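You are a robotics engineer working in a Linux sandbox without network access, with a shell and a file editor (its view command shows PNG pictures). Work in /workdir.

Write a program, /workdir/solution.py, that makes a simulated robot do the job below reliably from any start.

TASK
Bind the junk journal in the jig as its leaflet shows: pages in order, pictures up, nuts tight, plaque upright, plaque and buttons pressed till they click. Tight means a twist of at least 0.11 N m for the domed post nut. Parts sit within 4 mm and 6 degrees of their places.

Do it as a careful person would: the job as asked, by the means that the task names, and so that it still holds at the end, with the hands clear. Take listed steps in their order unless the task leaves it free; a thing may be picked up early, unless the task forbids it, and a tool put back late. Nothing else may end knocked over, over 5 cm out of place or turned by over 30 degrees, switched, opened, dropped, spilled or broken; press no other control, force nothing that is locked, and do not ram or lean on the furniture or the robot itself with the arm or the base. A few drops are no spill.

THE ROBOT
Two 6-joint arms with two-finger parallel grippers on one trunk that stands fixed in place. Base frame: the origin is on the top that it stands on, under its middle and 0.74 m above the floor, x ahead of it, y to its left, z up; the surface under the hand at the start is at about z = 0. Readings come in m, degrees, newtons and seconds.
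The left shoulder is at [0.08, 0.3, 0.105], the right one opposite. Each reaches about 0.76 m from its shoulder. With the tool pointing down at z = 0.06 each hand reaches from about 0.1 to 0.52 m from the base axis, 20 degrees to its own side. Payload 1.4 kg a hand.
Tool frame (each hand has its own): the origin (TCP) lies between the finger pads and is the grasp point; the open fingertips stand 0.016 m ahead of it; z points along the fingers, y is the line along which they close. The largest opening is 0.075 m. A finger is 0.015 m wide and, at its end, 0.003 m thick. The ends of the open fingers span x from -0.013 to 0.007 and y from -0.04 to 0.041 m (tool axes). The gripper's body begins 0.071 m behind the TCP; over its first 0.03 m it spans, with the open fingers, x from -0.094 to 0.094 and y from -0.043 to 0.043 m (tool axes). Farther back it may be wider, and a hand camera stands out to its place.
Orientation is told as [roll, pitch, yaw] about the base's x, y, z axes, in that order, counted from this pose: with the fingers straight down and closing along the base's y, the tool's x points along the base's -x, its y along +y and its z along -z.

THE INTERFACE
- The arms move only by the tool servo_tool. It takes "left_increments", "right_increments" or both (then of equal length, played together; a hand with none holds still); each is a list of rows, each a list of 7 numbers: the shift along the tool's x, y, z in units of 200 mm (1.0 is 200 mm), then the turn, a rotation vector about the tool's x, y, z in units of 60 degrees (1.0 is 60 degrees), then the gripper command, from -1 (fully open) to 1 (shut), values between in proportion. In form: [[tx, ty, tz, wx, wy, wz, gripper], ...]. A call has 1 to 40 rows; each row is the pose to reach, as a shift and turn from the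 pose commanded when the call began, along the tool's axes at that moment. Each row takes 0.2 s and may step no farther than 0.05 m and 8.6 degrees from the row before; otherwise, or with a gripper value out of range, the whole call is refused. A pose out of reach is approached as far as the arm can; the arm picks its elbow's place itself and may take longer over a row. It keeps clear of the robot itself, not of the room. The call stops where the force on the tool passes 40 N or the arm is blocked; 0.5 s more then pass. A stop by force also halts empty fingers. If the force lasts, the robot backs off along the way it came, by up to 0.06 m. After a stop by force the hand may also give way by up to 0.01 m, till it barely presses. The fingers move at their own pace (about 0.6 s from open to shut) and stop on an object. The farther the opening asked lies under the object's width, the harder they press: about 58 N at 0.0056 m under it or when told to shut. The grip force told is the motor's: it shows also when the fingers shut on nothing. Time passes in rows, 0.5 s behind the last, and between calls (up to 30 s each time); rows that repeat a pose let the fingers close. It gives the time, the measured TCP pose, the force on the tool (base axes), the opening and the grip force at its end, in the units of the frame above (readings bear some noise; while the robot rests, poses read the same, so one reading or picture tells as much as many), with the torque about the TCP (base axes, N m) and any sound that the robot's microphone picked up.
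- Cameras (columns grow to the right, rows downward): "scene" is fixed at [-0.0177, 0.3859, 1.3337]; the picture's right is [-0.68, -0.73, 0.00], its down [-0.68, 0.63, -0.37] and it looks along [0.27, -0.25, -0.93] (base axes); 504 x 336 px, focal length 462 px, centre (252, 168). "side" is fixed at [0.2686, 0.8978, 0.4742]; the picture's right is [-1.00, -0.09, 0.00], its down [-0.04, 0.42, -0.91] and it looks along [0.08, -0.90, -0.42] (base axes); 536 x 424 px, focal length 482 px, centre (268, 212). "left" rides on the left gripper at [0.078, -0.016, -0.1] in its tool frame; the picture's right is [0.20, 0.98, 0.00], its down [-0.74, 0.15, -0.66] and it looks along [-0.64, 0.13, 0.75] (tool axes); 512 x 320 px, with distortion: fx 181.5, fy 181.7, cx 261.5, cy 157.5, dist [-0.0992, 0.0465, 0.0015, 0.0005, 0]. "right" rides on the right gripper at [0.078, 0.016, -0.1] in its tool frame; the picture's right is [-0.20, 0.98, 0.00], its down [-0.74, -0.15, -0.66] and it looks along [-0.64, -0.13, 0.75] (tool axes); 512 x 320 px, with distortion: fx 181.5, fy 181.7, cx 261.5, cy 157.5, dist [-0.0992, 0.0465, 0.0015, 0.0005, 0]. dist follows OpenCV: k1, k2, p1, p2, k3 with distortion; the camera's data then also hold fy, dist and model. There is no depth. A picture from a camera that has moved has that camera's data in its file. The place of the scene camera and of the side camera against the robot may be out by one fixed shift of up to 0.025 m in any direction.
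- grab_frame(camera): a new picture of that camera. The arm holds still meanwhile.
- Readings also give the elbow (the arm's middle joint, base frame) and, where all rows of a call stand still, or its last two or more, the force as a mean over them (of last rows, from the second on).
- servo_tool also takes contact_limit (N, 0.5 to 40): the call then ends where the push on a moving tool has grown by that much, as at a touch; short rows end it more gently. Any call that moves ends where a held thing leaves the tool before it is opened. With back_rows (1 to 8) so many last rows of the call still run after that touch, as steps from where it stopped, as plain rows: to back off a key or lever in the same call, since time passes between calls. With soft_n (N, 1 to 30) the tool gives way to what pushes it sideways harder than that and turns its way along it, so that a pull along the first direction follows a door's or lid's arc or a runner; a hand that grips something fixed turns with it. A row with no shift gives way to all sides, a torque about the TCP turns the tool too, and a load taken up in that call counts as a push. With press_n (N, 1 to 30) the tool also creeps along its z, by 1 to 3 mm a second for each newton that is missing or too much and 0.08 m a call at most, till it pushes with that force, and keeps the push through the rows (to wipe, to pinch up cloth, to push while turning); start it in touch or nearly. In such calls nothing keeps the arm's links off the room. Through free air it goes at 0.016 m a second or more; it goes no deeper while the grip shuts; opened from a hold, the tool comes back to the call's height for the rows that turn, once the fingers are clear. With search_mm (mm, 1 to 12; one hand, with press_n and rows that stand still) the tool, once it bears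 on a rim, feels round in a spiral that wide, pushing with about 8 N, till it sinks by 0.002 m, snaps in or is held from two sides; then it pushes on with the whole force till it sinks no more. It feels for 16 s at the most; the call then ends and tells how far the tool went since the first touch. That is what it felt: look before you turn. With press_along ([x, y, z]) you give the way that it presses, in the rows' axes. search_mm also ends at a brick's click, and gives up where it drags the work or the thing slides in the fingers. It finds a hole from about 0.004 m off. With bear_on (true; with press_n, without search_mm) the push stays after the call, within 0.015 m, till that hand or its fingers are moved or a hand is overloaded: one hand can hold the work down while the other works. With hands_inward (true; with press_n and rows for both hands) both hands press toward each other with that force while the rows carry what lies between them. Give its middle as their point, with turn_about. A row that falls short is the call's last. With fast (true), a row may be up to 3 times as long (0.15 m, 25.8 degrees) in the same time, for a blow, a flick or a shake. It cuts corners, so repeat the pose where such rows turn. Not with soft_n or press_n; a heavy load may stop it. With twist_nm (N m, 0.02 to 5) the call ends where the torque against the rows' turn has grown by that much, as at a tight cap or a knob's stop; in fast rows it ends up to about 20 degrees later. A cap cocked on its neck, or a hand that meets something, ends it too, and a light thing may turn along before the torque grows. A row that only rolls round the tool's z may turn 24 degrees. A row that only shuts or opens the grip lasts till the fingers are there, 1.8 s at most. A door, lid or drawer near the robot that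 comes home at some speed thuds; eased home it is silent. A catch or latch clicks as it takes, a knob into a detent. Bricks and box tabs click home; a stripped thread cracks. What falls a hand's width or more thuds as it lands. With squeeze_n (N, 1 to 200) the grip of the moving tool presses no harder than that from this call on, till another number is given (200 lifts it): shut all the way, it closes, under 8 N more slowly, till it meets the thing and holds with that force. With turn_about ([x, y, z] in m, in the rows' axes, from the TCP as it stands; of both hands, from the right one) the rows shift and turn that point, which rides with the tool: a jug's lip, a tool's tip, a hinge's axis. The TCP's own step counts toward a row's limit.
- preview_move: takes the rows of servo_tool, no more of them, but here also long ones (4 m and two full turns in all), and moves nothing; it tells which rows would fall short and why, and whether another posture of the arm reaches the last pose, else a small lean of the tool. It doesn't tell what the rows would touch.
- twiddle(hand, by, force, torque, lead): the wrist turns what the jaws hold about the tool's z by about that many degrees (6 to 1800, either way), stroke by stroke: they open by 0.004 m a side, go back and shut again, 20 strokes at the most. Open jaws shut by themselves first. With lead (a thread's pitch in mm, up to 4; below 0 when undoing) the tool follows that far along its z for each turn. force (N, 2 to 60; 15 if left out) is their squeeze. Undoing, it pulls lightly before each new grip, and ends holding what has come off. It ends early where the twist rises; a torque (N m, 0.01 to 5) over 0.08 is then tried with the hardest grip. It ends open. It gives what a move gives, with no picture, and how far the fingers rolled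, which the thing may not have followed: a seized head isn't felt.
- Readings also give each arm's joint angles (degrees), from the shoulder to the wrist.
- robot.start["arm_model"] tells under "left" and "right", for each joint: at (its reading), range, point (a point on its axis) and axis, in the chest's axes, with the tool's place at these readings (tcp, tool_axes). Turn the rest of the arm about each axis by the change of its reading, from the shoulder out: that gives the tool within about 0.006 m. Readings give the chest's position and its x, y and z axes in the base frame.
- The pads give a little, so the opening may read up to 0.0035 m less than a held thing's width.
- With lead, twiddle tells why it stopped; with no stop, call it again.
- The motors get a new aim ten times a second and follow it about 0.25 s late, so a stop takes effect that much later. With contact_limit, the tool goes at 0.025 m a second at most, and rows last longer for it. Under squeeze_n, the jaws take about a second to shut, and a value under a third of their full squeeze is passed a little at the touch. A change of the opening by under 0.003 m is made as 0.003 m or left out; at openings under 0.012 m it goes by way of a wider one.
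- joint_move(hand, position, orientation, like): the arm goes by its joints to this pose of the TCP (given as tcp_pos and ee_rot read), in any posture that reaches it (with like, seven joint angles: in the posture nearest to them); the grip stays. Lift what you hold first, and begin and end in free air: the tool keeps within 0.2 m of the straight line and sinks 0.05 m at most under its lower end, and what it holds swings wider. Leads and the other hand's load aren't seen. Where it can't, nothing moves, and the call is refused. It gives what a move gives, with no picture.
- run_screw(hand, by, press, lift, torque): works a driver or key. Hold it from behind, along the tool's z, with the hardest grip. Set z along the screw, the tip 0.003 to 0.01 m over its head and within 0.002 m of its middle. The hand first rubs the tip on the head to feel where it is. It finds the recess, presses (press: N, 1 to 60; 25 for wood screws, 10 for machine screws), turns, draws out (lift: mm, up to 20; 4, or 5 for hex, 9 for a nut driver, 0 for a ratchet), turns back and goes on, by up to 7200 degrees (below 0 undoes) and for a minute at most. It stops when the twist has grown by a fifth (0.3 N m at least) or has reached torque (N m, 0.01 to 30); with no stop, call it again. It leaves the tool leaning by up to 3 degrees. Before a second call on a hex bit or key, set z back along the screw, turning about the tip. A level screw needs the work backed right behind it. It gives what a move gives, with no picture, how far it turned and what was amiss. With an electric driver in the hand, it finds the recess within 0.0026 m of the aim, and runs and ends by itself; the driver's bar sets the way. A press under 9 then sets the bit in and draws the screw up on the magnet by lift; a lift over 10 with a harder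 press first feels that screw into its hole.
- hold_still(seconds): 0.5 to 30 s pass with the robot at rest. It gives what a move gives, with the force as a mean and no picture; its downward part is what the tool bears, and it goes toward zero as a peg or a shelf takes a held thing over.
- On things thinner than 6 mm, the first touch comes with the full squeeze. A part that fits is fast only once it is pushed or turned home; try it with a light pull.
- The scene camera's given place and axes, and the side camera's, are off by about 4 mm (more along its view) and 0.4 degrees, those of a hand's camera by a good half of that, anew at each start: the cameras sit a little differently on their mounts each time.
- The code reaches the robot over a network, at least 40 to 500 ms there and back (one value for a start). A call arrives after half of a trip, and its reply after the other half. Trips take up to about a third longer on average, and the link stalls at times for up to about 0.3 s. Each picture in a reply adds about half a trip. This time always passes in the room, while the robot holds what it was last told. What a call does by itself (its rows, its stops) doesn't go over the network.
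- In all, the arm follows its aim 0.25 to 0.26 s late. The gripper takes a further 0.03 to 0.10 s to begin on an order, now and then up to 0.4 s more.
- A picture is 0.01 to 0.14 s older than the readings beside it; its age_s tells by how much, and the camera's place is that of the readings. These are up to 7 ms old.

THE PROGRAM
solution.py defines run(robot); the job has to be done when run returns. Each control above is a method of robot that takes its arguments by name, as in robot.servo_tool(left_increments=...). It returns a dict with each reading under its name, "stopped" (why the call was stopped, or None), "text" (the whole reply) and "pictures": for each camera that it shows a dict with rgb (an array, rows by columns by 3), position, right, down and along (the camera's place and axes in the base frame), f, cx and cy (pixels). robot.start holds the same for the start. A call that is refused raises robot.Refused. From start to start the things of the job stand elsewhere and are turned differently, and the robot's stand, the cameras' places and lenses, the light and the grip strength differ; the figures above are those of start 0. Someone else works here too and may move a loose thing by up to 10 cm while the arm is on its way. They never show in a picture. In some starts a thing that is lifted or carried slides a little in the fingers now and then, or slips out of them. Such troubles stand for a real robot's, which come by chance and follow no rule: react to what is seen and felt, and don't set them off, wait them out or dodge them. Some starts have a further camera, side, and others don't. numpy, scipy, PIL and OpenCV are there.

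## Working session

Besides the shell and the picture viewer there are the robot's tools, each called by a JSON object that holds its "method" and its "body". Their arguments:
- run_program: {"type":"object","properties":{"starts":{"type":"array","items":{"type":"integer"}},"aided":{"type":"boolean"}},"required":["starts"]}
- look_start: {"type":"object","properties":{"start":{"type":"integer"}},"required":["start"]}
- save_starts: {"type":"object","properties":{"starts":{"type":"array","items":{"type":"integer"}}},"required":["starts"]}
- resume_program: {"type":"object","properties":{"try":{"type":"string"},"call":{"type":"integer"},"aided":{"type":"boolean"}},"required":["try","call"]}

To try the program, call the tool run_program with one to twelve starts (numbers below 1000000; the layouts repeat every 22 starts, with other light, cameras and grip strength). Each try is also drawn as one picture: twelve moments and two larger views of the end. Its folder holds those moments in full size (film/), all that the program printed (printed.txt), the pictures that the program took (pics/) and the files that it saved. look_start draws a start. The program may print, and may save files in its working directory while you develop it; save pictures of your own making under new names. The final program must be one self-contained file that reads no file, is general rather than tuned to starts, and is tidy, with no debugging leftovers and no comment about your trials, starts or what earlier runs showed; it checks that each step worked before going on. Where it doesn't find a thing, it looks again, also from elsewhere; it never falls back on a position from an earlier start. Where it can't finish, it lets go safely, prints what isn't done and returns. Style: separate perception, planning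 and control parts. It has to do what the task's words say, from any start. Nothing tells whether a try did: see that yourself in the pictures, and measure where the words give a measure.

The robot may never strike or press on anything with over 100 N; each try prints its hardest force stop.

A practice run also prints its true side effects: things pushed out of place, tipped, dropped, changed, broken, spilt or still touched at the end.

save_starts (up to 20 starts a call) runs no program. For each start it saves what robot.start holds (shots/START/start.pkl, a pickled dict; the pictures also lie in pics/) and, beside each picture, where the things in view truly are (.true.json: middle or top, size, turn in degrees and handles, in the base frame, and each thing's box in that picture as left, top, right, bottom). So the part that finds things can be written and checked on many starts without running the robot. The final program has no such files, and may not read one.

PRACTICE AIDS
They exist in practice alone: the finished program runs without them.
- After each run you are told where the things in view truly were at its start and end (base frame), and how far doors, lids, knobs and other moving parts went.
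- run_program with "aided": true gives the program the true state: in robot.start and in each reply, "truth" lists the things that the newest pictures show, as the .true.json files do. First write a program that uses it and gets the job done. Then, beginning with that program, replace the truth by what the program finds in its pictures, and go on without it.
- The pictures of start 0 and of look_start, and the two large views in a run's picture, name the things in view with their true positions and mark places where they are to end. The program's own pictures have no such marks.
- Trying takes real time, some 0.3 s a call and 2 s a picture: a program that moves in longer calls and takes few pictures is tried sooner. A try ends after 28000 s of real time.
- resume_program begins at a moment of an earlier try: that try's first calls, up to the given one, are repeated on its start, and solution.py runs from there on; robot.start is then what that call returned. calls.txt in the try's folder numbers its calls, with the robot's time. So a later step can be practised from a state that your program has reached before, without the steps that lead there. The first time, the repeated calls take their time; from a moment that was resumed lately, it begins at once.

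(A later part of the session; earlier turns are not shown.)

```bash
cd /workdir && cat src/e_plans.py
```

```text
# =============================================================================
# Planning: obstacles, places to look from, and holds on the sheets
# =============================================================================

SHEET_OPENING = 0.014
STAND_OFF = 0.04
SLOT_LIFT = 0.028
HAND_GAP = 0.022


def obstacles(bench, jig_top=None, open_rack=False, without_slot=None, floor=0.022, leaflet=0.19):
    """Boxes round all that stands on the table; `floor` covers the small things that lie about."""
    x, y = bench.jig[:2, 3]
    if jig_top is None:
        jig_top = max([POST_TOP + 0.006] + [part.T[2, 3] + PART_SIZES[part.kind][2] for part in bench.mounted])
    slope = turn(Y, -55)
    boxes = [Box(pose((0, 0, floor - 1)), (5, 5, 1)),
             Box(pose((0, y - 1.565, 0)), (5, 1, 5)),
             Box(pose(), (0.05, 0.05, 0.065)),
             Box(pose((-0.1, 0, 0.5)), (0.133, 0.035, 0.5)),
             Box(pose((x + leaflet, y + 0.51, 0) + slope @ (0.17, 0, -0.05), slope), (0.17, 0.7, 0.05)),
             Box(pose((x + 0.05, y + 0.44, 0)), (0.14, 0.085, 0.05)),
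             Box(pose((x, y + 0.78, 0)), (0.11, 0.19, 0.1)),
             Box(bench.jig, (*JIG_SIZE[:2] / 2, jig_top))]
    rise = turn(Y, -np.degrees(np.arctan(SLOT_RISE / SLOT_PITCH)))
    if bench.rack is None:
        return boxes + [Box(pose((x + 0.03, y - 0.25, 0)), (0.24, 0.16, 0.19))]
    boxes.append(Box(bench.rack @ pose((0, 0, RACK_SIZE[2]), rise) @ pose(-0.05 * Z), (0.147, 0.058, 0.05)))
    if open_rack:
        boxes += [Box(bench.sheet_in(slot), sheet_size(SLOTS[slot]) / 2) for slot in bench.leans if slot != without_slot]
    elif bench.leans:
        first, last = (slot_pose(slot)[:3, 3] for slot in (min(bench.leans), max(bench.leans)))
        boxes.append(Box(bench.rack @ pose((first + last) / 2, rise), (norm(last - first) / 2 + 0.022, 0.051, 0.072)))
    return boxes


def sheet_balls(name, T):
    """Balls that cover a sheet with the pose T."""
    x, y = sheet_size(name)[:2] / 2 - 0.007
    return placed(T, np.array([(a, b, 0, 0.01) for a in np.linspace(-x, x, 7) for b in np.linspace(-y, y, 5)]))


def effort(a, b):
    """How far apart postures are, in units of about a quarter turn."""
    return np.linalg.norm((a - b) * [1, 1, 1, 0.7, 0.7, 0.5], axis=-1) / 90


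def blocked(eyes, points, balls):
    """For each eye (n, 3) and point (n, k, 3): whether a ball stands between them."""
    rays, centres = points - eyes[:, None], balls[:, :3] - eyes[:, None]
    length = np.linalg.norm(rays, axis=-1, keepdims=True)
    along = rays @ centres.transpose(0, 2, 1) / length
    inside = balls[:, 3] ** 2 - (centres ** 2).sum(-1)[:, None] + along ** 2
    return ((inside > 0) & (along > 0.03) & (along < length)).any(-1)


class Sight(NamedTuple):
    """What a camera should see, and from where: within `cone` degrees of the line `towards` from the first point."""
    points: np.ndarray
    towards: np.ndarray
    cone: float
    distances: tuple


def viewpoints(space, sight, seed, margin=0.025, count=8000):
    """Postures from which the hand's camera has about that sight, and the merit of each."""
    rng, model, points, towards = np.random.default_rng(seed), space.model, sight.points, unit(sight.towards)
    slant = rng.uniform(0, 1, count) ** 0.7 * rng.choice([1, 1, 2], count)
    tips = np.radians(np.minimum(sight.cone * slant, 100))[:, None]
    away = np.cos(tips) * towards + np.sin(tips) * unit(np.cross(towards, rng.normal(size=(count, 3))))
    distance = rng.uniform(*sight.distances, count)
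    eyes = points[0] + away * distance[:, None]
    along = unit(points.mean(0) - eyes)
    across = unit(np.cross(along, rng.normal(size=(count, 3))))
    axes = np.stack([across, np.cross(along, across), along], -1)
    cameras = pose(eyes, axes @ turns(0, -rng.uniform(-5, 30, count)) @ turns(1, rng.uniform(-40, 40, count)))
    q = model.joints(cameras @ inverse(model.mount))
    merit = np.minimum(joint_room(q), 12) / 40 - 0.5 * slant ** 2 - 0.8 * np.log(distance / sight.distances[0])
    q, cameras, merit = (part[joint_room(q) > 3] for part in (q, cameras, merit))
    local = (points - cameras[:, None, :3, 3]) @ cameras[:, :3, :3]
    seen = (np.abs(local[..., :2]) < local[..., 2:] * [1.35, 0.85]).all(-1)
    seen &= ~blocked(np.zeros((len(q), 3)), local, placed(inverse(model.mount), space.carried))
    best = np.argsort(-merit - 4 * seen.mean(1) - seen[:, 0])[:500]
    q, eyes, seen, merit = q[best], cameras[best, :3, 3], seen[best], merit[best]
    if space.other_balls is not None:
        seen &= ~blocked(eyes, np.broadcast_to(points, seen.shape + (3,)), space.other_balls)
    free = space.clearance(q) > margin
    return q[free], (merit + 4 * seen.mean(1) + seen[:, 0])[free]


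def best_viewpoint(space, near, sights, shun=(), seed=0):
    """A good posture for one of the sights, near the posture `near` and unlike those in `shun`."""
    q, merit = (np.concatenate(part) for part in zip(*(viewpoints(space, sight, seed) for sight in sights)))
    if not len(q):
        raise Trouble(f"the {space.model.hand} hand finds no place to look from")
    merit = merit - 0.25 * effort(q, near)
    if len(shun):
        merit += 2 * np.minimum(effort(q[:, None], np.array(shun)).min(1), 0.6)
    return q[np.argmax(merit)]


def jig_points(bench):
    corners = np.array(list(itertools.product((-0.5, 0, 0.5), (-0.5, 0.5), (1,)))) * JIG_SIZE
    return apply(bench.jig, np.vstack([LINING * Z, corners, POSTS + POST_TOP * Z]))


def edge_hold(point, angle, side):
    """Tool pose in a sheet's frame for a pinch at `point`; the fingers come from the direction `angle`."""
    c, s = np.cos(np.radians(angle)), np.sin(np.radians(angle))
    z, x = np.array([-c, -s, 0]), side * np.array([-s, c, 0])
    return pose((*point, 0), np.stack([x, np.cross(z, x), z], 1))


def clamped(T):
    """A measured pinch, put back into the sheet's plane, where the fingers keep it."""
    return edge_hold(T[:2, 3], np.degrees(np.arctan2(-T[1, 2], -T[0, 2])), -np.sign(T[2, 1]))


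def edge_holds(name):
    """Pinches all round a sheet."""
    x, y = sheet_size(name)[:2] / 2 - 0.004
    places = [((a, side * y), side * 90) for side in (-1, 1) for a in (-0.048, -0.025, 0, 0.025, 0.04, 0.052)]
    places += [((side * x, b), 90 - side * 90) for side in (-1, 1) for b in (-0.032, 0, 0.032)]
    return np.array([edge_hold(point, outward + slant, side)
                     for point, outward in places for slant in range(-40, 41, 10) for side in (-1, 1)])


def backed(T, distance=STAND_OFF):
    return T @ pose(-distance * Z)


def ease(space, poses, enough=0.02):
    """How well the arm takes each row of poses (n, k, 4, 4): 1 is with room to spare, below 0 is not at all."""
    q = space.model.joints(poses)
    room = np.minimum(joint_room(q), (np.nan_to_num(q[..., 2]) - 25) / 2)
    result = np.minimum((room.min(1) - 2) / 12, 1)
    result[np.abs(np.diff(np.nan_to_num(q), axis=1)).max((1, 2), initial=0) > 60] = -1
    able = result > 0
    if able.any():
        gap = space.clearance(q[able].reshape(-1, 6)).reshape(able.sum(), -1).min(1) / enough
        result[able] = np.minimum(result[able], gap) + 0.1 * np.minimum(gap, 2)
    return result


def slim(balls):
    """A hand's balls with the fingers counted as thinner, for work in which they must come near things."""
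    balls = balls.copy()
    balls[:2 * len(FINGER_BALLS), 3] -= 0.007
    return balls


class Hold(NamedTuple):
    """A hand and its tool's pose in the frame of the thing that it holds."""
    hand: str
    T: np.ndarray


def post_boxes(bench):
    return [Box(bench.jig @ pose(hole), (0.002, 0.002, POST_TOP)) for hole in POSTS]


def pick_options(model, bench, slot):
    """Ways to take a sheet from the rack: merit, hold, and where the sheet leaves to, from upright in its slot."""
    name, sheet, holds = SLOTS[slot], bench.sheet_in(slot), edge_holds(SLOTS[slot])
    boxes = obstacles(bench, jig_top=stack_top(bench.laid), open_rack=True, without_slot=slot) + post_boxes(bench)
    hand, upright = slim(hand_balls(model.hand, SHEET_OPENING)), bench.rack @ upright_in(slot)
    space, lift = Space(model, hand, boxes), pose(SLOT_LIFT * X)
    merits = ease(space, np.stack([backed(sheet @ holds), sheet @ holds], 1))
    space.carried = slim(hand_balls(model.hand, 0))
    merits = np.minimum(merits, ease(space, np.stack([upright @ holds, upright @ lift @ holds], 1), 0.008))
    exits = pose([(0.16, 0, 0), (0.12, 0.115, 0), (0.07, 0.115, 0), (0.12, -0.115, 0), (0.07, -0.115, 0)])
    halfway = pose((exits[:, :3, 3] + lift[:3, 3]) / 2)
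    options = []
    for k in np.argsort(-merits)[:min(30, (merits > 0).sum())]:
        space.carried = np.vstack([slim(hand_balls(model.hand, 0)), sheet_balls(name, inverse(holds[k])) - [0, 0, 0, 0.009]])
        out = ease(space, upright @ np.stack([halfway, exits], 1) @ holds[k], 0.008)
        if out.max() > 0:
            merit = min(merits[k], out.max() + 0.2) - norm(holds[k, :3, 3])
            options.append((merit, Hold(model.hand, holds[k]), exits[np.argmax(out)]))
    return options


def plan_hold_down(space, bench, slot):
    """Poses over and on the rack's top for shut fingers that hold it down near a slot."""
    spots = np.array([(x, y, RACK_SIZE[2] + x * SLOT_RISE / SLOT_PITCH)
                      for x in (np.arange(len(SLOTS) - 1) - 4.5) * SLOT_PITCH for y in (-0.04, -0.02, 0, 0.02, 0.04)])
    attitudes = Rotation.random(2500, random_state=0).as_matrix()
    poses = bench.rack @ (pose(spots[:, None], attitudes[attitudes[:, 2, 2] < -0.6]) @ pose(-FINGER_REACH * Z)).reshape(-1, 4, 4)
    away = np.linalg.norm((poses[:, :3, 3] - bench.sheet_in(slot)[:3, 3])[:, :2], axis=1)
    poses, away = poses[away < 0.1], away[away < 0.1]
    space.carried = slim(hand_balls(space.model.hand, 0))
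    merits = ease(space, np.stack([backed(poses), backed(poses, 0.012)], 1))
    if merits.max() < 0.4:
        raise Trouble("there is no room to hold the rack down")
    folded = np.nan_to_num(np.maximum(space.model.joints(poses)[:, 2] - 135, 0))
    on = poses[np.argmax(2 * merits - 4 * away - poses[:, 2, 2] - folded / 40)]
    return backed(on), shifted(on, -0.003 * Z)


def over_posts(bench, name, height, tilt):
    """Pose of a sheet with its holes on the posts' lines and its underside there at that height, in the mean."""
    R = turn(Y, tilt[1]) @ turn(X, tilt[0])
    return bench.jig @ pose(POSTS.mean(0) + height * Z, R) @ pose(sheet_size(name)[2] / 2 * Z - sheet_holes(name).mean(0))


def stagger(tilt):
    """How far each hole of a tilted sheet lies above or below their mean."""
    return abs(np.sin(np.radians(tilt[1]))) * POSTS[1, 0]


def release_height(bench, tilt):
    return max(POST_TOP - 0.007, stack_top(bench.laid) + 0.012) - stagger(tilt)


def lay_options(model, bench, name):
    """Ways to bring a sheet onto the posts: merit, hold, and the sheet's tilt about x and y."""
    x, y = sheet_size(name)[:2] / 2 - 0.004
    ways = [((along - 0.004 * side + 0.008 * np.sin(np.radians(angle - 90)), y), angle, side)
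            for along in (0, 0.012) for angle in range(50, 146, 5) for side in (-1, 1)]
    ways += [((0.059, y), angle, 1) for angle in range(90, 126, 5)]
    holds = np.array([edge_hold(*way) for way in ways])
    space = Space(model, slim(hand_balls(model.hand, SHEET_OPENING)), obstacles(bench, jig_top=stack_top(bench.laid)) + post_boxes(bench))
    options = []
    for pitch in (0.0, 2.5, 5.0):
        spare = release_height(bench, (0, pitch)) - x * np.sin(np.radians(pitch)) - stack_top(bench.laid) - 0.001
        tilt = (min(10.0, np.degrees(spare / (y + 0.042))), pitch)
        low, high = (over_posts(bench, name, z, tilt) @ holds for z in (release_height(bench, tilt), POST_TOP + 0.03))
        merits = ease(space, np.stack([high, low, backed(low, 0.03)], 1), 0.008)
        merits -= pitch / 25 + 7 * np.abs(holds[:, 0, 3]) + 0.1 * np.abs(holds[:, 0, 2])
        options += [(merit, Hold(model.hand, T), tilt) for merit, T in zip(merits, holds) if merit > -0.3 and spare >= 0]
    return options


def waiting_posture(space, bench, high):
    """A posture like `high`, swung aside so far that the jig is open to view."""
    radius = norm(space.model.tool(high)[:2, 3] - arm_base(space.model.hand)[:2])
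    q = high + np.outer([1, -1], np.eye(6)[0]) * np.degrees(0.16 / radius)
    outward = -MIRROR[space.model.hand] * (space.model.tool(q)[:, 1, 3] - bench.jig[1, 3])
    return q[np.argmax(np.minimum(space.clearance(q), 0.03) + 0.05 * outward)]


def plan_push(model, bench, tool):
    """Poses over and on the stack for pushing it down between the posts, with the tool turned about as it is."""
    spot = apply(bench.jig, POSTS.mean(0))
    attitudes = np.array([turn(X, steep) @ turn(Z, swing) @ tool[:3, :3]
                          for steep in (10, 20, 30, 45, 60) for swing in (-20, -10, 0, 10, 20)])
    poses = np.stack([pose(spot + height * Z, attitudes) @ pose(-FINGER_REACH * Z)
                      for height in (POST_TOP + 0.016, stack_top(bench.laid) + 0.002)], 1)
    space = Space(model, hand_balls(model.hand, 0), obstacles(bench, jig_top=0.0) + post_boxes(bench))
    merits = ease(space, poses, 0.015) - 0.3 * np.nan_to_num(effort(model.joints(poses[:, 0]), model.joints(tool)))
    return poses[np.argmax(merits)]


def hand_room(hold, others):
    """Gap between a hand on a sheet and the other hand at each of the other holds, also as they come and go."""
    mine = np.vstack([placed(T, hand_balls(hold.hand, 0.02)) for T in (hold.T, backed(hold.T))])
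    theirs = hand_balls(other(hold.hand), 0.02)
    return np.minimum(ball_gap(placed(others, theirs), mine), ball_gap(placed(backed(others), theirs), mine))


def passes_needed(hold, wanted):
    if hold.hand == wanted.hand:
        return 2
    return 1 if hand_room(hold, wanted.T) > HAND_GAP else 3


def wear(hold, failed):
    """How many of the holds that have failed are like this one."""
    return sum(old.hand == hold.hand and apart(old.T, hold.T)[1] < 35 for old in failed)


def plan_sheet(models, bench, slot, failed=()):
    """The pick and the lay that together suit a sheet best, the pick unlike those that have failed."""
    picks = sorted(((merit - 0.4 * wear(hold, failed), hold, way_out) for hand in HANDS
                    for merit, hold, way_out in pick_options(models[hand], bench, slot)), key=lambda o: -o[0])
    lays = sorted((o for hand in HANDS for o in lay_options(models[hand], bench, SLOTS[slot])), key=lambda o: -o[0])
    if not picks or not lays:
        raise Trouble(f"the {SLOTS[slot]} sheet is out of reach")
    best, most = None, -np.inf
    for pick, lay in itertools.product(picks, lays[:40]):
        if min(pick[0], 0.9) + lay[0] - 0.15 > most:
            merit = min(pick[0], 0.9) + lay[0] - 0.15 * passes_needed(pick[1], lay[1])
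            if merit > most:
                best, most = (pick[1:], lay[1:]), merit
    return best


def next_holds(name, hold, wanted):
    """Holds for the free hand that bring the sheet one pass nearer to the wanted hold."""
    passes = passes_needed(hold, wanted)
    if passes == 1:
        return wanted.T[None]
    holds = edge_holds(name)
    room = hand_room(hold, holds)
    if passes == 2:
        room = np.minimum(room, hand_room(wanted, holds))
    return holds[room >= min(room.max(), 0.045)]


def plan_pass(models, bench, name, hold, holds, near, seed=0):
    """A pose of the sheet at which the free hand can take it with one of `holds`, and that hold."""
    rng, count, boxes = np.random.default_rng(seed), 30000, obstacles(bench)
    giver, taker = hold.hand, other(hold.hand)
    middle = np.array([0.3, 0.5 * bench.jig[1, 3] - 0.03, 0.25])
    attitudes = Rotation.random(count, random_state=seed).as_matrix()
    sheets = pose(middle + rng.normal(size=(count, 3)) * [0.04, 0.05, 0.04], attitudes)
    sheets = sheets[joint_room(models[giver].joints(sheets @ hold.T)) > 8]
    chosen = holds[rng.integers(len(holds), size=len(sheets))]
    q = {hand: models[hand].joints(np.stack([backed(sheets @ T), sheets @ T], 1))
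         for hand, T in ((giver, hold.T), (taker, chosen))}
    room = np.minimum(*(joint_room(q[hand]).min(1) for hand in HANDS))
    merit = np.minimum(room, 22) / 22 - 3 * np.linalg.norm(chosen[:, :3, 3], axis=1) \
        - 0.25 * sum(effort(q[hand][:, 1], near[hand]) for hand in HANDS)
    hands = {hand: hand_balls(hand, 0.02) for hand in HANDS}
    for k in np.argsort(-np.where(room > 6, merit, -99))[:min(200, (room > 6).sum())]:
        giving = np.vstack(arm_balls(models[giver], q[giver][k, 1], hands[giver]))
        if (min(box.gap(sheet_balls(name, sheets[k])) for box in boxes) > 0.03
                and Space(models[giver], hands[giver], boxes).clearance(q[giver][k]).min() > 0.025
                and Space(models[taker], hands[taker], boxes).clearance(q[taker][k]).min() > 0.025
                and Space(models[taker], hands[taker], [], giving).clearance(q[taker][k]).min() > HAND_GAP - 0.003):
            return sheets[k], Hold(taker, chosen[k])
    raise Trouble(f"no place to pass the {name} sheet from hand to hand")
```

```bash
cd /workdir && cat src/e_plans_small.py
```

```text
# =============================================================================
# Planning: the small parts
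# =============================================================================

PART_ORDER = [("strip", POSTS.mean(0)), ("washer", POSTS[0]), ("washer", POSTS[1]), ("nut", POSTS[0]), ("nut", POSTS[1]),
              ("plaque", STUDS[0]), ("button", STUDS[1]), ("button", STUDS[2])]
TIP_DEPTHS = {"strip": 0.005, "washer": 0.0035, "nut": 0.006, "button": 0.002, "plaque": 0.0025}
LEANS = (-45, -28, -21, -15, -7, 0, 8, 17, 30, 45, 56)
FINGER_ROOM = 0.012
APPROACH = 0.05
HOVER = 0.022
STUD_HEIGHT = 0.0035
THREAD_LEAD = 0.0008
STROKE_STEP = 8
TIGHT = 0.16
TRUNK_ROOM = Box(pose((-0.1, 0, 0.58)), (0.157, 0.045, 0.5))

# How far below the pin's top each part is sent, how far it must sink to count as being on the pin,
# and the lowest that the pin's top is believed to be, against where it is expected.
SINKING = {"strip": (0.011, 0.0055, -0.003), "washer": (0.008, 0.0033, -0.003), "nut": (0.007, 0.0016, -0.008),
           "button": (0.007, 0.0016, -0.004), "plaque": (0.007, 0.0016, -0.004)}


def table_points(bench):
    """A grid over the table round the jig, wherever a part could lie."""
    grid = np.array(list(itertools.product(*(np.arange(low + 0.01, high - 0.01, 0.015) for low, high in SEARCH_AREA), [0.008])))
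    points = apply(bench.jig, grid)
    free = points[:, 0] > 0.07
    for T, size in ((bench.jig, JIG_SIZE), (bench.rack, RACK_SIZE)):
        free &= (np.abs(apply(inverse(T), points)[:, :2]) > size[:2] / 2 + 0.008).any(1)
    for hand in HANDS:
        free &= np.linalg.norm(points[:, :2] - arm_base(hand)[:2], axis=1) > 0.06
    return points[free]


def next_patch(bench, points):
    """The patch of these points that is most worth a look, its middle first."""
    distance = np.linalg.norm(points[:, None] - points, axis=-1)
    worth = np.exp(-0.5 * (np.linalg.norm(points - bench.jig[:3, 3] - 0.06 * Y, axis=1) / 0.2) ** 2)
    best = np.argmax(np.exp(-0.5 * (distance / 0.07) ** 2) @ worth)
    near = np.argsort(distance[best])[:(distance[best] < 0.13).sum()]
    return points[near[::len(near) // 40 + 1]]


def home_box(hand, tight=False):
    """The room round an arm's foot that it needs for itself; `tight` is the least, when it leans out of the way."""
    return Box(pose(arm_base(hand)), (0.045, 0.045, 0.1) if tight else (0.13, 0.11, 0.3))


def best_lookout(models, bench, postures, sight, seed):
    """The hand and the posture that suit a sight best; `postures` are those that the arms are in."""
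    for _ in range(4):
        choices = []
        for hand, model in models.items():
            q, merit = viewpoints(Space(model, hand_balls(hand, 0), [*obstacles(bench), home_box(other(hand))]), sight, seed)
            merit -= 0.2 * effort(q, postures[hand]) + norm(sight.points[0, :2] - arm_base(hand)[:2])
            choices += [(merit[k], hand, q[k]) for k in np.argsort(-merit)[:1]]
        if choices:
            return max(choices, key=lambda choice: choice[0])[1:]
        sight = sight._replace(cone=sight.cone + 8, distances=(sight.distances[0], sight.distances[1] + 0.04))
    raise Trouble("no hand finds a place to look from")


def is_round(kind):
    return PART_SIZES[kind][0] == PART_SIZES[kind][1]


def seat_of(bench, kind, spot):
    """The pose that a part has when it is home over that spot of the jig."""
    below = {"washer": ["strip"], "nut": ["strip", "washer"]}.get(kind, [])
    return bench.jig @ pose(spot + (stack_top(LEAFLET_ORDER) + sum(PART_SIZES[name][2] for name in below)) * Z)


def spins(kind):
    """The turns about its own z that leave a part as it is."""
    return pose(R=turns(2, {"strip": [0, 180], "plaque": [0]}.get(kind, np.arange(0, 360, 15))))


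def part_balls(kind, T):
    """Balls that cover a part with the pose T."""
    size = np.array(PART_SIZES[kind])
    long = int(np.argmax(size))
    steps = np.linspace(-1, 1, int(size[long] / 0.021) + 1) * max(size[long] / 2 - 0.01, 0)
    return placed(T, np.array([[*(step * np.eye(3)[long] + size[2] / 2 * Z), 0.012] for step in steps]))


def part_outline(kind):
    """Points on the edges of a part, among them those that it can stand on."""
    return np.vstack([apply(solid.T, points) for solid in part_shape(kind) for points in solid.outline(np.array([9, 9, -9]), 0.001)[0]])


def hint_box(hint):
    half = {"strip": (0.072, 0.012), "plaque": (0.013, 0.027)}.get(hint.look, (0.011, 0.011))
    return Box(level(hint.T), (*half, hint.T[2, 3] + (0.009 if hint.look == "brass" else 0.003)))


def small_obstacles(bench, near, reach=0.15, spare=0.002):
    """Boxes round the low things within a hand's reach of a point, widened by `spare`, but for a part that lies there."""
    wider = np.array([spare, spare, 0])
    boxes = [Box(bench.tray, TRAY_SIZE * [0.5, 0.5, 1] + wider), Box(bench.jig, CLAMP_SIZE * [0.5, 0.5, 1] + wider),
             Box(bench.jig, (*COVER_SIZE[:2] / 2, stack_top(bench.laid))), *post_boxes(bench)]
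    boxes += [Box(pose(arm_base(hand) * [1, 1, 0]), (0.037, 0.1, 0.02)) for hand in HANDS]
    boxes += [Box(part.T, np.array(PART_SIZES[part.kind]) * [0.5, 0.5, 1]) for part in bench.mounted]
    for kind, T in bench.tray_parts():
        if kind == "strip":
            boxes += [Box(level(T) @ pose(side * 0.022 * X), (0.004 + spare, 0.018, T[2, 3])) for side in (-1, 1)]
        elif norm((T[:3, 3] - near)[:2]) > 0.008:
            boxes.append(Box(level(T), (0.009, 0.009, T[2, 3] + 0.002)))
    boxes += [hint_box(hint) for hint in bench.likely_hints() if norm((hint.T[:3, 3] - near)[:2]) > 0.011]
    return [box for box in boxes if box.gap(np.array([[*near, reach]])) < 0]


def work_space(model, bench, near, width, tight=False):
    """The room for a hand that works at a point with a part of that width between its fingers; `tight` spares little."""
    leaflet = max(0.205, near[0] - bench.jig[0, 3] + 0.025)
    boxes = [*obstacles(bench, jig_top=LINING, floor=0.0, leaflet=leaflet), home_box(other(model.hand), tight),
             *small_obstacles(bench, near, spare=0.0 if tight else 0.002), *[TRUNK_ROOM] * (not tight)]
    return Space(model, fine_hand_balls(model.hand, width, width + FINGER_ROOM), boxes, own_gap=0.009 if tight else 0.016)


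def fitness(space, tools, distance=APPROACH):
    """How well the arm can work at each tool pose, coming from `distance` behind: about 1 is well, below 0 not at all."""
    q = space.model.joints(np.stack([tools, backed(tools, distance / 3), backed(tools, distance)], 1))
    result = np.minimum((np.minimum(joint_room(q), (np.nan_to_num(q[..., 2]) - 25) / 2).min(1) - 2) / 14, 1)
    able = np.flatnonzero(result > 0)
    if len(able):
        gap = space.gaps(q[able, 0]).min(1)
        result[able] = np.where(gap > 0.0005, result[able], -1)
        able = able[gap > 0.0005]
    if len(able):
        gap = space.gaps(q[able, 1:].reshape(-1, 6)).min(1).reshape(-1, 2)
        result[able] = np.minimum(result[able], np.where(gap > 0.0005, 0.3 + gap / [0.02, 0.03], -1).min(1))
    return result


class Grasp(NamedTuple):
    """A hold on a small part, the width between the fingers, and whether the part can go home in this hold."""
    hold: Hold
    width: float
    final: bool


def pinches(kind, stance):
    """Ways to pinch a part in that stance: the tool's poses in its frame, the widths, and how sure each pinch is."""
    size, up = PART_SIZES[kind], stance[2, :3]
    if is_round(kind):
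        level_line = unit(np.cross(up, Z)) if tilt_of(stance) > 1 else X
        lines = [(turn(Z, angle) @ level_line, size[0]) for angle in range(0, 360, 15)]
    else:
        lines = [(side * np.eye(3)[axis], size[axis]) for side in (-1, 1) for axis in (0, 1) if size[axis] < 0.06]
    found, asides = [], (-0.003, 0, 0.003, *{"strip": (-0.045, 0.045), "plaque": (-0.015, 0.015)}.get(kind, ()))
    shares = (1, 0.7, 0.4) if tilt_of(stance) > 45 else (1, 0.6, 0.2, -0.4 if size[2] > 0.005 else 0.08)
    for (across, width), lean, share, aside in itertools.product(lines, LEANS, shares, asides):
        if abs(across @ up) < 0.45 and (lean * aside <= 0 if abs(aside) < 0.01 else width < 0.03):
            along = turn(across, -lean) @ unit(across * (across @ up) - up)
            R = np.stack([np.cross(across, along), across, along], 1)
            tip = size[2] / 2 * Z + aside * unit(np.cross(across, -up)) + share * TIP_DEPTHS[kind] * along
            sureness = share - 2.5 * np.sqrt(abs(aside)) - 5 * width - abs(across @ up)
            found.append((pose(tip - FINGER_REACH * along, R), width, sureness))
    return (np.array(column) for column in zip(*found))


def release_lift(hand, hold, width):
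    """How far above its seat a part must be let go, because the fingertips reach below it."""
    tips = placed(hold, fine_hand_balls(hand, width))
    return float(np.clip(0.001 - (tips[:, 2] - tips[:, 3]).min(), 0, 0.006))


def best_seat(model, bench, kind, seat, hold, width):
    """The way round in which the arm best gets a held part home, and how well."""
    seats, lift = seat @ spins(kind), max(release_lift(model.hand, hold, width), 0.004)
    space = work_space(model, bench, seat[:3, 3], width)
    merits = fitness(space, shifted(seats, lift * Z) @ hold, POST_TOP + HOVER - seat[2, 3])
    q = model.joints(seats @ hold)
    merits += np.minimum(joint_room(q), 0) - 0.002 * np.nan_to_num(np.abs(q[:, 5]))
    return seats[np.argmax(merits)], merits.max()


def grasp_options(model, bench, kind, stance, seat):
    """Grasps of a part in that stance, and their merits, wherever it lies: the sooner it gets home, the better."""
    options, homes = [], {}
    for T, width, sureness in zip(*pinches(kind, stance)):
        lean, home = np.degrees(np.arccos(max(-1, min(-T[2, 2], 1)))), -1
        if tilt_of(stance) < 3 and (norm(T[:2, 3]) < 1e-4 and lean < 1 if kind == "nut" else lean < 31):
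            way = tuple(np.r_[T[2], () if is_round(kind) else T[:2, [1, 3]].ravel()].round(3))
            if way not in homes:
                homes[way] = best_seat(model, bench, kind, seat, T, width)[1]
            home = homes[way]
        left_over = max(lean - (45 if T[2, 0] < 0 else 28), 0)
        prospect = (1 + min(home, 0.7) if home > 0 else 0) - lean / 60 - (left_over > 20)
        options.append((sureness + prospect, Grasp(Hold(model.hand, T), width, home > 0)))
    return options


def workable(model, bench, near, places, grasps, tight=False):
    """Fitness of each grasp for a part at each of the poses `places`, as an array (places, grasps)."""
    holds, widths = np.array([grasp.hold.T for grasp in grasps]), np.array([grasp.width for grasp in grasps])
    merits = np.zeros((len(places), len(grasps)))
    for width in set(widths):
        tools = (places[:, None] @ holds[widths == width]).reshape(-1, 4, 4)
        merits[:, widths == width] = fitness(work_space(model, bench, near, width, tight), tools).reshape(len(places), -1)
    return np.where(merits > 0, np.minimum(merits, 0.7), -np.inf)


def plan_grasp(models, bench, part, seat, failed=()):
    """The best grasp of a lying part, unlike the holds that have failed; None if there is none."""
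    choices = []
    for model in models.values():
        merits, grasps = zip(*grasp_options(model, bench, part.kind, part.T, seat))
        merits -= 0.7 * np.array([wear(grasp.hold, failed) for grasp in grasps])
        for tight in (False, True):
            choices += zip(workable(model, bench, part_middle(part), part.T[None], grasps, tight)[0] + merits - 1.5 * tight, grasps)
    merit, grasp = max(choices, key=lambda choice: choice[0])
    return grasp if merit > -np.inf else None


def elbow_room(bench, points, near):
    """For points on the table: how far the nearest thing is, but for a part at `near`, and how unhandy they are to the arms."""
    boxes = obstacles(bench)[1:] + small_obstacles(bench, near, reach=1.0)
    room = np.min([box.gap(np.append(points, 0 * points[..., :1], -1)[..., None, :]) for box in boxes], 0)
    reach = np.min([np.abs(np.linalg.norm((points - arm_base(hand))[..., :2], axis=-1) - 0.28) for hand in HANDS], 0)
    return room, reach + np.maximum(0.15 - points[..., 0], 0)


def plan_shove(models, bench, part):
    """A hand, the pose of its shut fingers behind a part, and the way along which they push it into the open."""
    middle, outline = part_middle(part), apply(part.T, part_outline(part.kind))
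    foot = np.array([*middle[:2], outline[:, 2].min() + 0.002])
    ways = np.array([length * turn(Z, angle) @ X for length in (0.03, 0.05) for angle in range(0, 360, 15)])
    room, reach = elbow_room(bench, foot + np.linspace(0, ways, 8), middle)
    worth = 25 * np.minimum(room[-1], 0.05) - 8 * reach[-1] - 200 * np.maximum(min(room[0, 0], 0.012) - room.min(0), 0)
    attitudes = Rotation.random(2000, random_state=0).as_matrix()
    upright = pose(R=attitudes[attitudes[:, 2, 2] < -0.6])
    tips = placed(upright, np.vstack([TIP_BALLS[:8], TIP_BALLS[:8] * [1, -1, 1, 1]]))
    ends = np.c_[tips[:, :4, :2].mean(1), (tips[..., 2] - tips[..., 3]).min(1)]
    choices = []
    for hand, model in models.items():
        space = work_space(model, bench, middle, 0.0, tight=True)
        for way, value in zip(ways, worth):
            along = unit(way)
            behind = ((tips[..., :3] - ends[:, None]) @ along + tips[..., 3]).max(1) - ((outline - middle) @ along).min() + 0.004
            tools = shifted(upright, foot - ends - behind[:, None] * along)
            tools = tools[tools[:, :3, 2] @ along > -0.4]
            merits = np.minimum(fitness(space, tools, 0.03), fitness(space, shifted(tools, way), 0.03))
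            merits = np.where(merits > 0, merits + 2 * np.abs(tools[:, :3, 1] @ along), -np.inf)
            choices.append((value + 0.3 * merits.max(), hand, tools[np.argmax(merits)], way))
    merit, *choice = max(choices, key=lambda choice: choice[0])
    if merit == -np.inf:
        raise Trouble(f"no hand can get at the {part.kind} where it lies")
    return choice


def free_spots(bench, kind, near, count=10):
    """Places on the table, well apart, that have room for a part and are handy to the arms."""
    points = table_points(bench) * [1, 1, 0]
    room, reach = elbow_room(bench, points, bench.jig[:3, 3])
    room -= max(PART_SIZES[kind]) / 2
    worth = 25 * np.minimum(room, 0.03) - 3 * reach - np.linalg.norm(points - near, axis=1)
    spots = []
    for k in np.argsort(-worth):
        if len(spots) < count and room[k] > 0.004 and all(norm(points[k] - spot) > 0.03 for _, spot in spots):
            spots.append((worth[k], points[k]))
    return spots


def plan_set_down(models, bench, part, grasp, seat):
    """The pose at which to let a part go on the table, upright if that can be, so that it can be taken better."""
    (hand, hold), kind, yaws = grasp.hold, part.kind, turns(2, np.arange(0, 360, 15))
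    middle, outline = PART_SIZES[kind][2] / 2 * Z, part_outline(kind)

    def standing(spot, attitudes):
        return pose(spot - (attitudes @ (outline - middle).T)[:, 2].min(1)[:, None] * Z, attitudes) @ pose(-middle)

    for stance, tips in ((np.eye(3), np.arange(-20, 21, 5)), (part.T[:3, :3], np.zeros(1))):
        later = {}
        for taker, model in models.items():
            options = sorted(grasp_options(model, bench, kind, pose(R=stance), seat), key=lambda option: option[0])
            later[taker] = list(zip(*{option[1].hold.T[:3, :3].round(2).tobytes(): option for option in options}.values()))
        best, most = None, -np.inf
        for worth, spot in free_spots(bench, kind, part.T[:3, 3]):
            rests = shifted(standing(spot, yaws @ stance), 0.004 * Z)
            outlook = np.max([(workable(models[taker], bench, spot, rests, [grasps[k] for k in top]) + np.array(merits)[top]).max(1)
                              for taker, (merits, grasps) in later.items() for top in [np.argsort(merits)[::-1][:24]]], 0)
            for tip in tips:
                places = standing(spot, yaws @ stance @ turn(hold[:3, 1], tip))
                drop = max(0.001 - Box(pose(-Z), (9, 9, 1)).gap(placed(places[0] @ hold, fine_hand_balls(hand, grasp.width))), 0)
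                if drop < 0.005:
                    places = shifted(places, drop * Z)
                    merits = workable(models[hand], bench, spot, places, [grasp])[:, 0] + outlook + worth - 100 * drop - abs(tip) / 30
                    if merits.max() > most:
                        best, most = places[np.argmax(merits)], merits.max()
        if best is not None:
            return best
    raise Trouble(f"there is no place to set the {kind} down")


def plan_put_away(space, bench, load):
    """A posture in which a hand has its load low over a free part of the table."""
    spots = table_points(bench)[::3] * [1, 1, 0]
    tools = pose(spots, Rotation.random(len(spots) * 40, random_state=0).as_matrix().reshape(40, -1, 3, 3)).reshape(-1, 4, 4)
    balls = placed(tools, space.carried)
    tools[:, 2, 3] += 0.027 - (balls[..., 2] - balls[..., 3]).min(1)
    q, height = space.model.joints(tools), placed(tools, load)[..., 2].max(1)
    for k in np.argsort(np.where(joint_room(q) > 3, height, np.inf))[:300]:
        if space.clearance(q[k, None])[0] > 0.004:
            return q[k]
    raise Trouble("there is no free place on the table")


def next_peck(aims, landings):
    """The aim most likely to find a hole near the origin, after these misses; about half of their slip is real."""
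    if not aims:
        return np.zeros(3)
    slip = 0.5 * np.mean(np.subtract(landings, aims), axis=0) * [1, 1, 0]
    grid = np.moveaxis(np.mgrid[-20:21, -20:21, 0:1][..., 0], 0, -1) * 0.00025
    chance = np.exp(-0.5 * (grid ** 2).sum(-1) / 0.0014 ** 2)
    for place in landings - slip:
        chance *= 1 - 0.9 * np.exp(-(np.linalg.norm(grid[..., :2] - place[:2], axis=-1) / 0.0011) ** 4)
    return grid.reshape(-1, 3)[np.argmax(ndimage.gaussian_filter(chance, 2))] - slip


def is_caught(aims, landings):
    """Whether a part has stayed in one place wherever it was sent, as it does when it is on its pin."""
    sent, went = (np.array(places)[:, :2] - np.mean(places, axis=0)[:2] for places in (aims, landings))
    return (sent ** 2).sum() > 0.005 ** 2 and (sent * went).sum() < 0.4 * (sent ** 2).sum()


def stirring(radius, twist):
    """Small motions once round a circle and back to its middle, with turns to and fro by `twist` degrees."""
    return [*(flat_pose(radius * turn(Z, angle) @ Y, twist * np.sin(np.radians(2 * angle))) for angle in range(0, 360, 45)), pose()]


def stroke_angles(model, bench, seat, hold, width):
    """The turns of a nut, falling from the greatest to the least, through which the hand can follow it from `seat`."""
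    angles = np.arange(240, -241, -STROKE_STEP)
    space = work_space(model, bench, seat[:3, 3], width)
    q = model.joints(shifted(seat @ pose(R=turns(2, angles)), 0.004 * Z) @ hold)
    able = (joint_room(q) > 6) & (space.gaps(q).min(1) > 0) | (angles == 0)
    able[1:] &= ~(np.abs(np.diff(q, axis=0)).max(1) > 20)
    stretches = ndimage.label(able)[0]
    return angles[stretches == stretches[angles == 0]]
```

```bash
cd /workdir && cat src/f_control.py src/g_task.py
```

```text
# =============================================================================
# Control
# =============================================================================

FRICTION_LEAD = np.array([0.2, 0.33, 0.45, 0.4, 0.42, 0.4])
PARKED = np.array([0.0, -20.0, 100.0, 65.0, 90.0, 0.0])
RAISED = np.array([0.0, -35.0, 85.0, 80.0, 90.0, 0.0])
RESTS = np.array([[swing, *bend, 90.0, 0.0] for swing in range(-60, 61, 15)
                  for bend in (PARKED[1:4], (-45, 115, 75), RAISED[1:4], (-60, 130, 50))])
JOINT_STIFFNESS = np.array([1.4, 1.4, 1.4, 0.175, 0.175, 0.175])
MOST_ROWS = 40


def persist(step, recover=lambda: None, times=4, troubles=(Trouble, ValueError)):
    """Does a step; after a trouble it recovers and does the step anew, up to that many times in all."""
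    for _ in range(times - 1):
        try:
            return step()
        except troubles as trouble:
            print("again, because", trouble)
            note("AGAIN", trouble, "" if isinstance(trouble, Trouble) else __import__("traceback").format_exc())  #DBG
            recover()
    return step()


class Lag:
    """Running estimate of how far (degrees) each joint stays behind its command, by sag and by friction."""

    def __init__(self):
        self.x, self.doubt = np.r_[np.zeros(6), FRICTION_LEAD], np.diag(np.repeat([0.15, 0.1], 6) ** 2)

    def at(self, heading):
        return self.x[:6] + self.x[6:] * heading

    def learn(self, error, heading, J, travelled):
        """One step of a Kalman filter; J is the arm's Jacobian, through which the scatter of its aim comes."""
        self.doubt += np.diag(np.repeat([0.08, 0.03], 6) ** 2) * min(travelled + 0.03, 1)
        scatter = np.linalg.solve(J, np.diag(np.repeat([0.0005, 0.002], 3)))
        H = np.c_[np.eye(6), np.diag(heading)]
        spread = H @ self.doubt @ H.T + scatter @ scatter.T + np.diag((0.08 + 0.4 * (1 - np.abs(heading))) ** 2)
        gain = self.doubt @ H.T @ np.linalg.inv(spread)
        self.x += gain @ np.clip(error, -2, 2)
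        self.doubt -= gain @ H @ self.doubt


class Arm:
    """One arm. Its commands lead the wanted readings by what friction and sag hold back."""

    def __init__(self, rig, hand):
        self.rig, self.hand, self.width, self.load = rig, hand, MAX_OPENING, NO_BALLS
        self.read(rig.robot.start)
        self.model = ArmModel(hand, inverse(forward(hand, self.q)) @ told_pose(rig.robot.start["pictures"][hand]))
        self.lag, self.empty_force = Lag(), 0.0
        self.lose_command()

    def read(self, reply):
        self.reply, self.q, self.opening = reply, joints_read(self.hand, reply), reply[self.hand + "_opening"]

    @property
    def tool(self):
        return self.model.tool(self.q)

    @property
    def carried(self):
        return np.vstack([hand_balls(self.hand, self.opening), self.load])

    def balls(self, with_load=True):
        return np.vstack(arm_balls(self.model, self.q, self.carried if with_load else hand_balls(self.hand, self.opening)))

    @property
    def holding(self):
        """Shut on even a thin card, the fingers press harder than when they are shut on nothing."""
        force = self.reply[self.hand + "_gripper_force"]
        return force > (4 if self.opening > 0.002 else self.empty_force + 7)

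    def check_load(self):
        if len(self.load) and not self.holding:
            raise Trouble(f"the {self.hand} hand has lost what it held")

    def feel_empty(self):
        self.grip(0.0)
        self.grip(0.0)
        self.empty_force = self.reply[self.hand + "_gripper_force"]

    def lose_command(self):
        """After a stop the commanded pose is known only roughly."""
        self.goal, self.heading, self.command, self.in_step = self.q, np.zeros(6), forward(self.hand, self.q), False

    def get_in_step(self):
        """Makes the pose as it reads the commanded one; for free air only."""
        if not self.in_step:
            self.lose_command()
            self.rig.call("joint_move", hand=self.hand, position=list(self.reply[self.hand + "_tcp_pos"]),
                          orientation=list(self.reply[self.hand + "_ee_rot"]))
            self.in_step = True

    def aim(self, q):
        self.heading = np.clip(self.heading + (q - self.goal) / 0.15, -1, 1)
        self.goal = q
        return forward(self.hand, q + self.lag.at(self.heading))

    def send(self, aims, **options):
        """Plays commanded poses and returns why the call stopped, if it did."""
        steps = [difference(self.command, T) for T in aims]
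        rows = [[*(d[:3] / 0.2).tolist(), *(np.degrees(d[3:]) / 60).tolist(), 1 - 2 * self.width / MAX_OPENING] for d in steps]
        self.command = aims[-1]
        reply = self.rig.call("servo_tool", **{self.hand + "_increments": rows}, **options)
        stopped = reply["stopped"] or ("out of reach" if "out of reach" in reply["text"] else None)
        if stopped:
            self.lose_command()
        return stopped

    def follow(self, postures, free=True, **options):
        """Goes through the postures, one a row, and learns from the error that is left in free air."""
        before, aims = self.q, [self.command]
        for q in postures:
            origin = aims[-1]
            d = difference(origin, self.aim(q))
            count = int(max(norm(d[:3]) / 0.048, np.degrees(norm(d[3:])) / 8.3)) + 1
            aims += [origin @ nudge(d * n / count) for n in range(1, count + 1)]
        for n in range(1, len(aims), MOST_ROWS):
            stopped = self.send(aims[n:n + MOST_ROWS], **options)
            if stopped:
                raise Stop(f"the {self.hand} arm was stopped: {stopped}")
        note("move", self.hand[0], len(postures), "q", self.q.round(0), "err", (self.goal - self.q).round(2), "hd", self.heading.round(1), "mm", (1e3 * (self.model.tool(self.goal) - self.tool)[:3, 3]).round(1), self.lag.x.round(2))  #DBG
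        if free and self.in_step and norm(self.shortfall) < 0.012:
            self.lag.learn(self.goal - self.q, self.heading, jacobian(self.hand, self.q), effort(before, self.q))

    @property
    def shortfall(self):
        """The way from where the tool is to where it was sent."""
        return (self.model.tool(self.goal) - self.tool)[:3, 3]

    def glide(self, *poses, step=0.008, free=True):
        """Moves the tool along straight lines through the poses."""
        postures = self.goal[None]
        for T in poses:
            postures = np.vstack([postures, straight_way(self.model, postures[-1], T, step)])
            if joint_room(postures[1:]).min() < min(0, joint_room(self.goal) - 0.5):
                raise Trouble(f"the {self.hand} arm can't go straight there")
        self.follow(postures[1:], free)

    def withdraw(self, distance, space=None):
        """Draws the hand back along its fingers as far as the joints allow, and the space if one is given."""
        postures = straight_way(self.model, self.goal, backed(self.tool, distance), 0.007)
        able = joint_room(postures) > 0
        if space:
            able &= space.clearance(postures) > min(space.clearance(self.q[None])[0] - 0.003, 0.008)
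        if able[0]:
            self.follow(postures[np.minimum.accumulate(able)], free=space is None)

    def rise(self, swing):
        """Lifts the hand high above all that may stand on the table, and then swings the arm to that angle."""
        self.get_in_step()
        lifted = np.r_[self.q[0], max(self.q[1] - 25, RAISED[1]), self.q[2:]]
        way = [self.q, lifted, np.r_[self.q[0], RAISED[1:]], np.r_[swing, RAISED[1:]]]
        self.follow(Space(self.model, self.carried, []).paced(way))

    def grip(self, width):
        self.width = float(width)
        self.send([self.command] * 2)

    def push(self, rest, point, force):
        """From the posture `rest`, bears straight down on a point with about that force, by the joints' own springs."""
        torques = np.degrees(jacobian(self.hand, rest, point)[:3].T @ (-force * Z))
        pressed = np.clip(rest + torques / JOINT_STIFFNESS, JOINT_RANGE[:, 0] + 1.5, JOINT_RANGE[:, 1] - 1.5)
        with suppress(Stop):
            self.follow(np.linspace(self.goal, pressed, 4)[1:], free=False)

    def twist(self, postures, torque):
        """Turns what is held through the postures; tells whether it bore that torque before their end."""
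        try:
            self.follow(postures, free=False, twist_nm=torque)
        except Stop as stop:
            return "torque" in str(stop)
        return False

    def look(self, fine=False):
        """A picture from the hand; `fine` counts only the slender ends of the fingers as hiding things."""
        picture = self.rig.picture(self.hand)
        self.q = joints_for(self.hand, told_pose(picture) @ inverse(self.model.told_mount))
        balls = self.rig.balls()
        if fine:
            balls = np.vstack([self.rig.arms[other(self.hand)].balls(), placed(self.tool, fine_hand_balls(self.hand, self.opening))])
        return View(picture, self.tool @ self.model.mount, balls)


class Rig:
    """The robot with both of its arms."""

    def __init__(self, robot):
        self.robot, self.sounds = robot, []
        self.arms = {hand: Arm(self, hand) for hand in HANDS}
        self.models = {hand: arm.model for hand, arm in self.arms.items()}

    def call(self, name, **arguments):
        try:
            reply = getattr(self.robot, name)(**arguments)
        except self.robot.Refused as refusal:
            for arm in self.arms.values():
                arm.lose_command()
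            raise Trouble(f"{name} was refused: {refusal}") from refusal
        for arm in self.arms.values():
            arm.read(reply)
        self.sounds += [line for line in reply["text"].splitlines() if line.startswith("heard")]
        return reply

    def heard(self, *sounds):
        return any(sound in line for line in self.sounds for sound in sounds)

    def picture(self, camera):
        return self.robot.grab_frame(camera=camera)["pictures"][camera]

    def balls(self):
        return np.vstack([arm.balls(with_load=False) for arm in self.arms.values()])

    def scene(self, picture=None):
        picture = picture or self.picture("scene")
        return View(picture, told_pose(picture), self.balls())

    def space(self, arm, boxes):
        return Space(arm.model, arm.carried, boxes, self.arms[other(arm.hand)].balls())

    def travel(self, arm, q, boxes, make_way=True):
        """Takes an arm to a posture round all obstacles; if allowed, the other arm goes out of the way."""
        def go():
            arm.get_in_step()
            if make_way:
                self.make_way(arm, q[None], boxes)
            try:
                way = self.space(arm, boxes).route(arm.goal, q)
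            except Trouble:
                if not make_way:
                    raise
                self.make_way(arm, np.linspace(arm.goal, q, 6), boxes, 0.12)
                way = self.space(arm, boxes).route(arm.goal, q)
            arm.follow(self.space(arm, boxes).paced(way))

        if not joint_room(q) > 0:
            raise Trouble(f"the place is out of the {arm.hand} arm's reach")
        persist(go, arm.check_load, 3, Stop)

    def make_way(self, arm, postures, boxes, gap=0.055):
        """Puts the other arm to rest elsewhere if it is nearer than `gap` to this arm in one of the postures."""
        idle = self.arms[other(arm.hand)]
        swept = np.concatenate(arm_balls(arm.model, postures, arm.carried), -2).reshape(-1, 4)
        if ball_gap(idle.balls(), swept) < gap:
            room = np.minimum(Space(idle.model, idle.carried, [], swept).gaps(RESTS)[:, -1], gap + 0.05)
            clearance = np.minimum(self.space(idle, boxes).clearance(RESTS), 0.04)
            self.travel(idle, RESTS[np.argmax(room + 5 * clearance - 0.02 * effort(RESTS, PARKED))], boxes, False)
# =============================================================================
# The job: getting to know the bench
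# =============================================================================


class Workplace:
    """The robot at the bench: finds the jig and the rack, and learns from the jig how the arms truly stand."""

    def __init__(self, robot):
        self.rig = Rig(robot)
        self.arms, self.bench = self.rig.arms, None

    def travel(self, arm, q, make_way=True, **boxes):
        self.rig.travel(arm, q, obstacles(self.bench, **boxes), make_way)

    def make_way(self, arm, poses):
        self.rig.make_way(arm, arm.model.joints(np.array(poses)), obstacles(self.bench))

    def back_off(self, arm):
        """Draws a hand back from whatever it is at, as far as there is room."""
        with suppress(Stop):
            arm.withdraw(STAND_OFF, self.rig.space(arm, obstacles(self.bench, open_rack=True)))
        arm.get_in_step()

    def look_from(self, arm, sights, near=None, shun=()):
        """A picture with one of the sights, from near the posture `near` and unlike those in `shun`."""
        tried = list(shun)

        def look():
            space = self.rig.space(arm, obstacles(self.bench))
            tried.append(best_viewpoint(space, arm.q if near is None else near, sights, tried, len(tried)))
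            self.travel(arm, tried[-1], make_way=False)
            return arm.look()

        return persist(look, times=3)

    def survey(self):
        self.bench = self.overlook()
        for arm in self.arms.values():
            self.travel(arm, PARKED, make_way=False)
            arm.feel_empty()
        for arm in self.arms.values():
            persist(lambda: self.calibrate(arm), times=2)
            self.travel(arm, PARKED)
        self.find_rack()

    def overlook(self):
        """Finds the jig and the rack from above; the arms go up and aside if they may be hiding them."""
        bench = find_bench(self.rig.scene(self.rig.robot.start["pictures"]["scene"]))
        for swings in ((-50, 0), (20, 0), (-70, 30)):
            if bench is None:
                for arm, swing in zip(self.arms.values(), swings):
                    arm.rise(swing)
                bench = find_bench(self.rig.scene())
        if bench is None:
            raise Trouble("the jig and the rack were not found")
        return bench

    def find_rack(self):
        """Looks down on the rack, and searches round its last place if it isn't there."""
        bench, visited = self.bench, []
        points = apply(bench.rack, [0.1 * Z, *itertools.product((-0.13, 0.13), (-0.05, 0.05), (0.04, 0.16))])
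        for n in range(4):
            arm = self.arms["left" if n == 2 else "right"]
            sights = [Sight(points, side * bench.rack[:3, 1] + 1.5 * Z, 25, (0.22 + 0.02 * n, 0.33)) for side in (-1, 1)]
            view = self.look_from(arm, sights, shun=visited)
            visited.append(arm.q)
            fit, leans = search_rack(view, bench)
            show(fit, "findrack", leans)  #DBG
            if fit.match > GOOD_MATCH:
                bench.rack, bench.leans = level(fit.T), leans
                return
        raise Trouble("the rack was not found")

    def calibrate(self, arm):
        visited = []
        for n, bearing in enumerate((0, 180, 240, 300, 0, 60, 120)):
            towards = Z + min(n, 0.7) * turn(Z, bearing) @ X
            sight = Sight(jig_points(self.bench), towards, 35, (0.24, 0.3) if n < 2 else (0.16, 0.25))
            view = self.look_from(arm, [sight], shun=visited)
            visited.append(arm.q)
            known = len(arm.model.sightings)
            fit = locate_jig(view, self.bench, *((0.015, 3) if known == 0 else (0.006, 2) if known < 4 else (0.003, 1)))
            show(fit, "cal", arm.hand)  #DBG
            if fit.match > GOOD_MATCH:
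                if not any(model.sightings for model in self.rig.models.values()):
                    shift = (fit.T - self.bench.jig)[:3, 3] * [1, 1, 0]
                    self.bench.jig, self.bench.rack = shifted(self.bench.jig, shift), shifted(self.bench.rack, shift)
                self.learn(arm, view, fit)
        if len(arm.model.sightings) < 5:
            raise Trouble(f"the {arm.hand} hand's camera doesn't see the jig well")

    def learn(self, arm, view, fit):
        """Corrects the view and the arm's model by a fit of the jig."""
        view.T = self.bench.jig @ inverse(fit.T) @ view.T
        arm.model.learn(arm.q, view.T, self.bench.jig)
        note("learnt", arm.hand, "left over", np.round(apart(view.T, arm.tool @ arm.model.mount), 4), "zero", arm.model.zero.round(1), "seat", (arm.model.mount - arm.model.told_mount)[:3, 3].round(4))  #DBG

    def clear(self):
        """Puts down whatever a hand still holds, and takes both hands away from the work."""
        for arm in sorted(self.arms.values(), key=lambda arm: len(arm.load)):
            try:
                if len(arm.load):
                    self.travel(arm, plan_put_away(Space(arm.model, arm.carried, obstacles(self.bench)), self.bench, arm.load))
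                    arm.grip(arm.opening + 0.02)
                    arm.load = NO_BALLS
                    self.back_off(arm)
                self.travel(arm, PARKED)
            except Trouble as trouble:
                print(f"the {arm.hand} arm stays where it is:", trouble)
```

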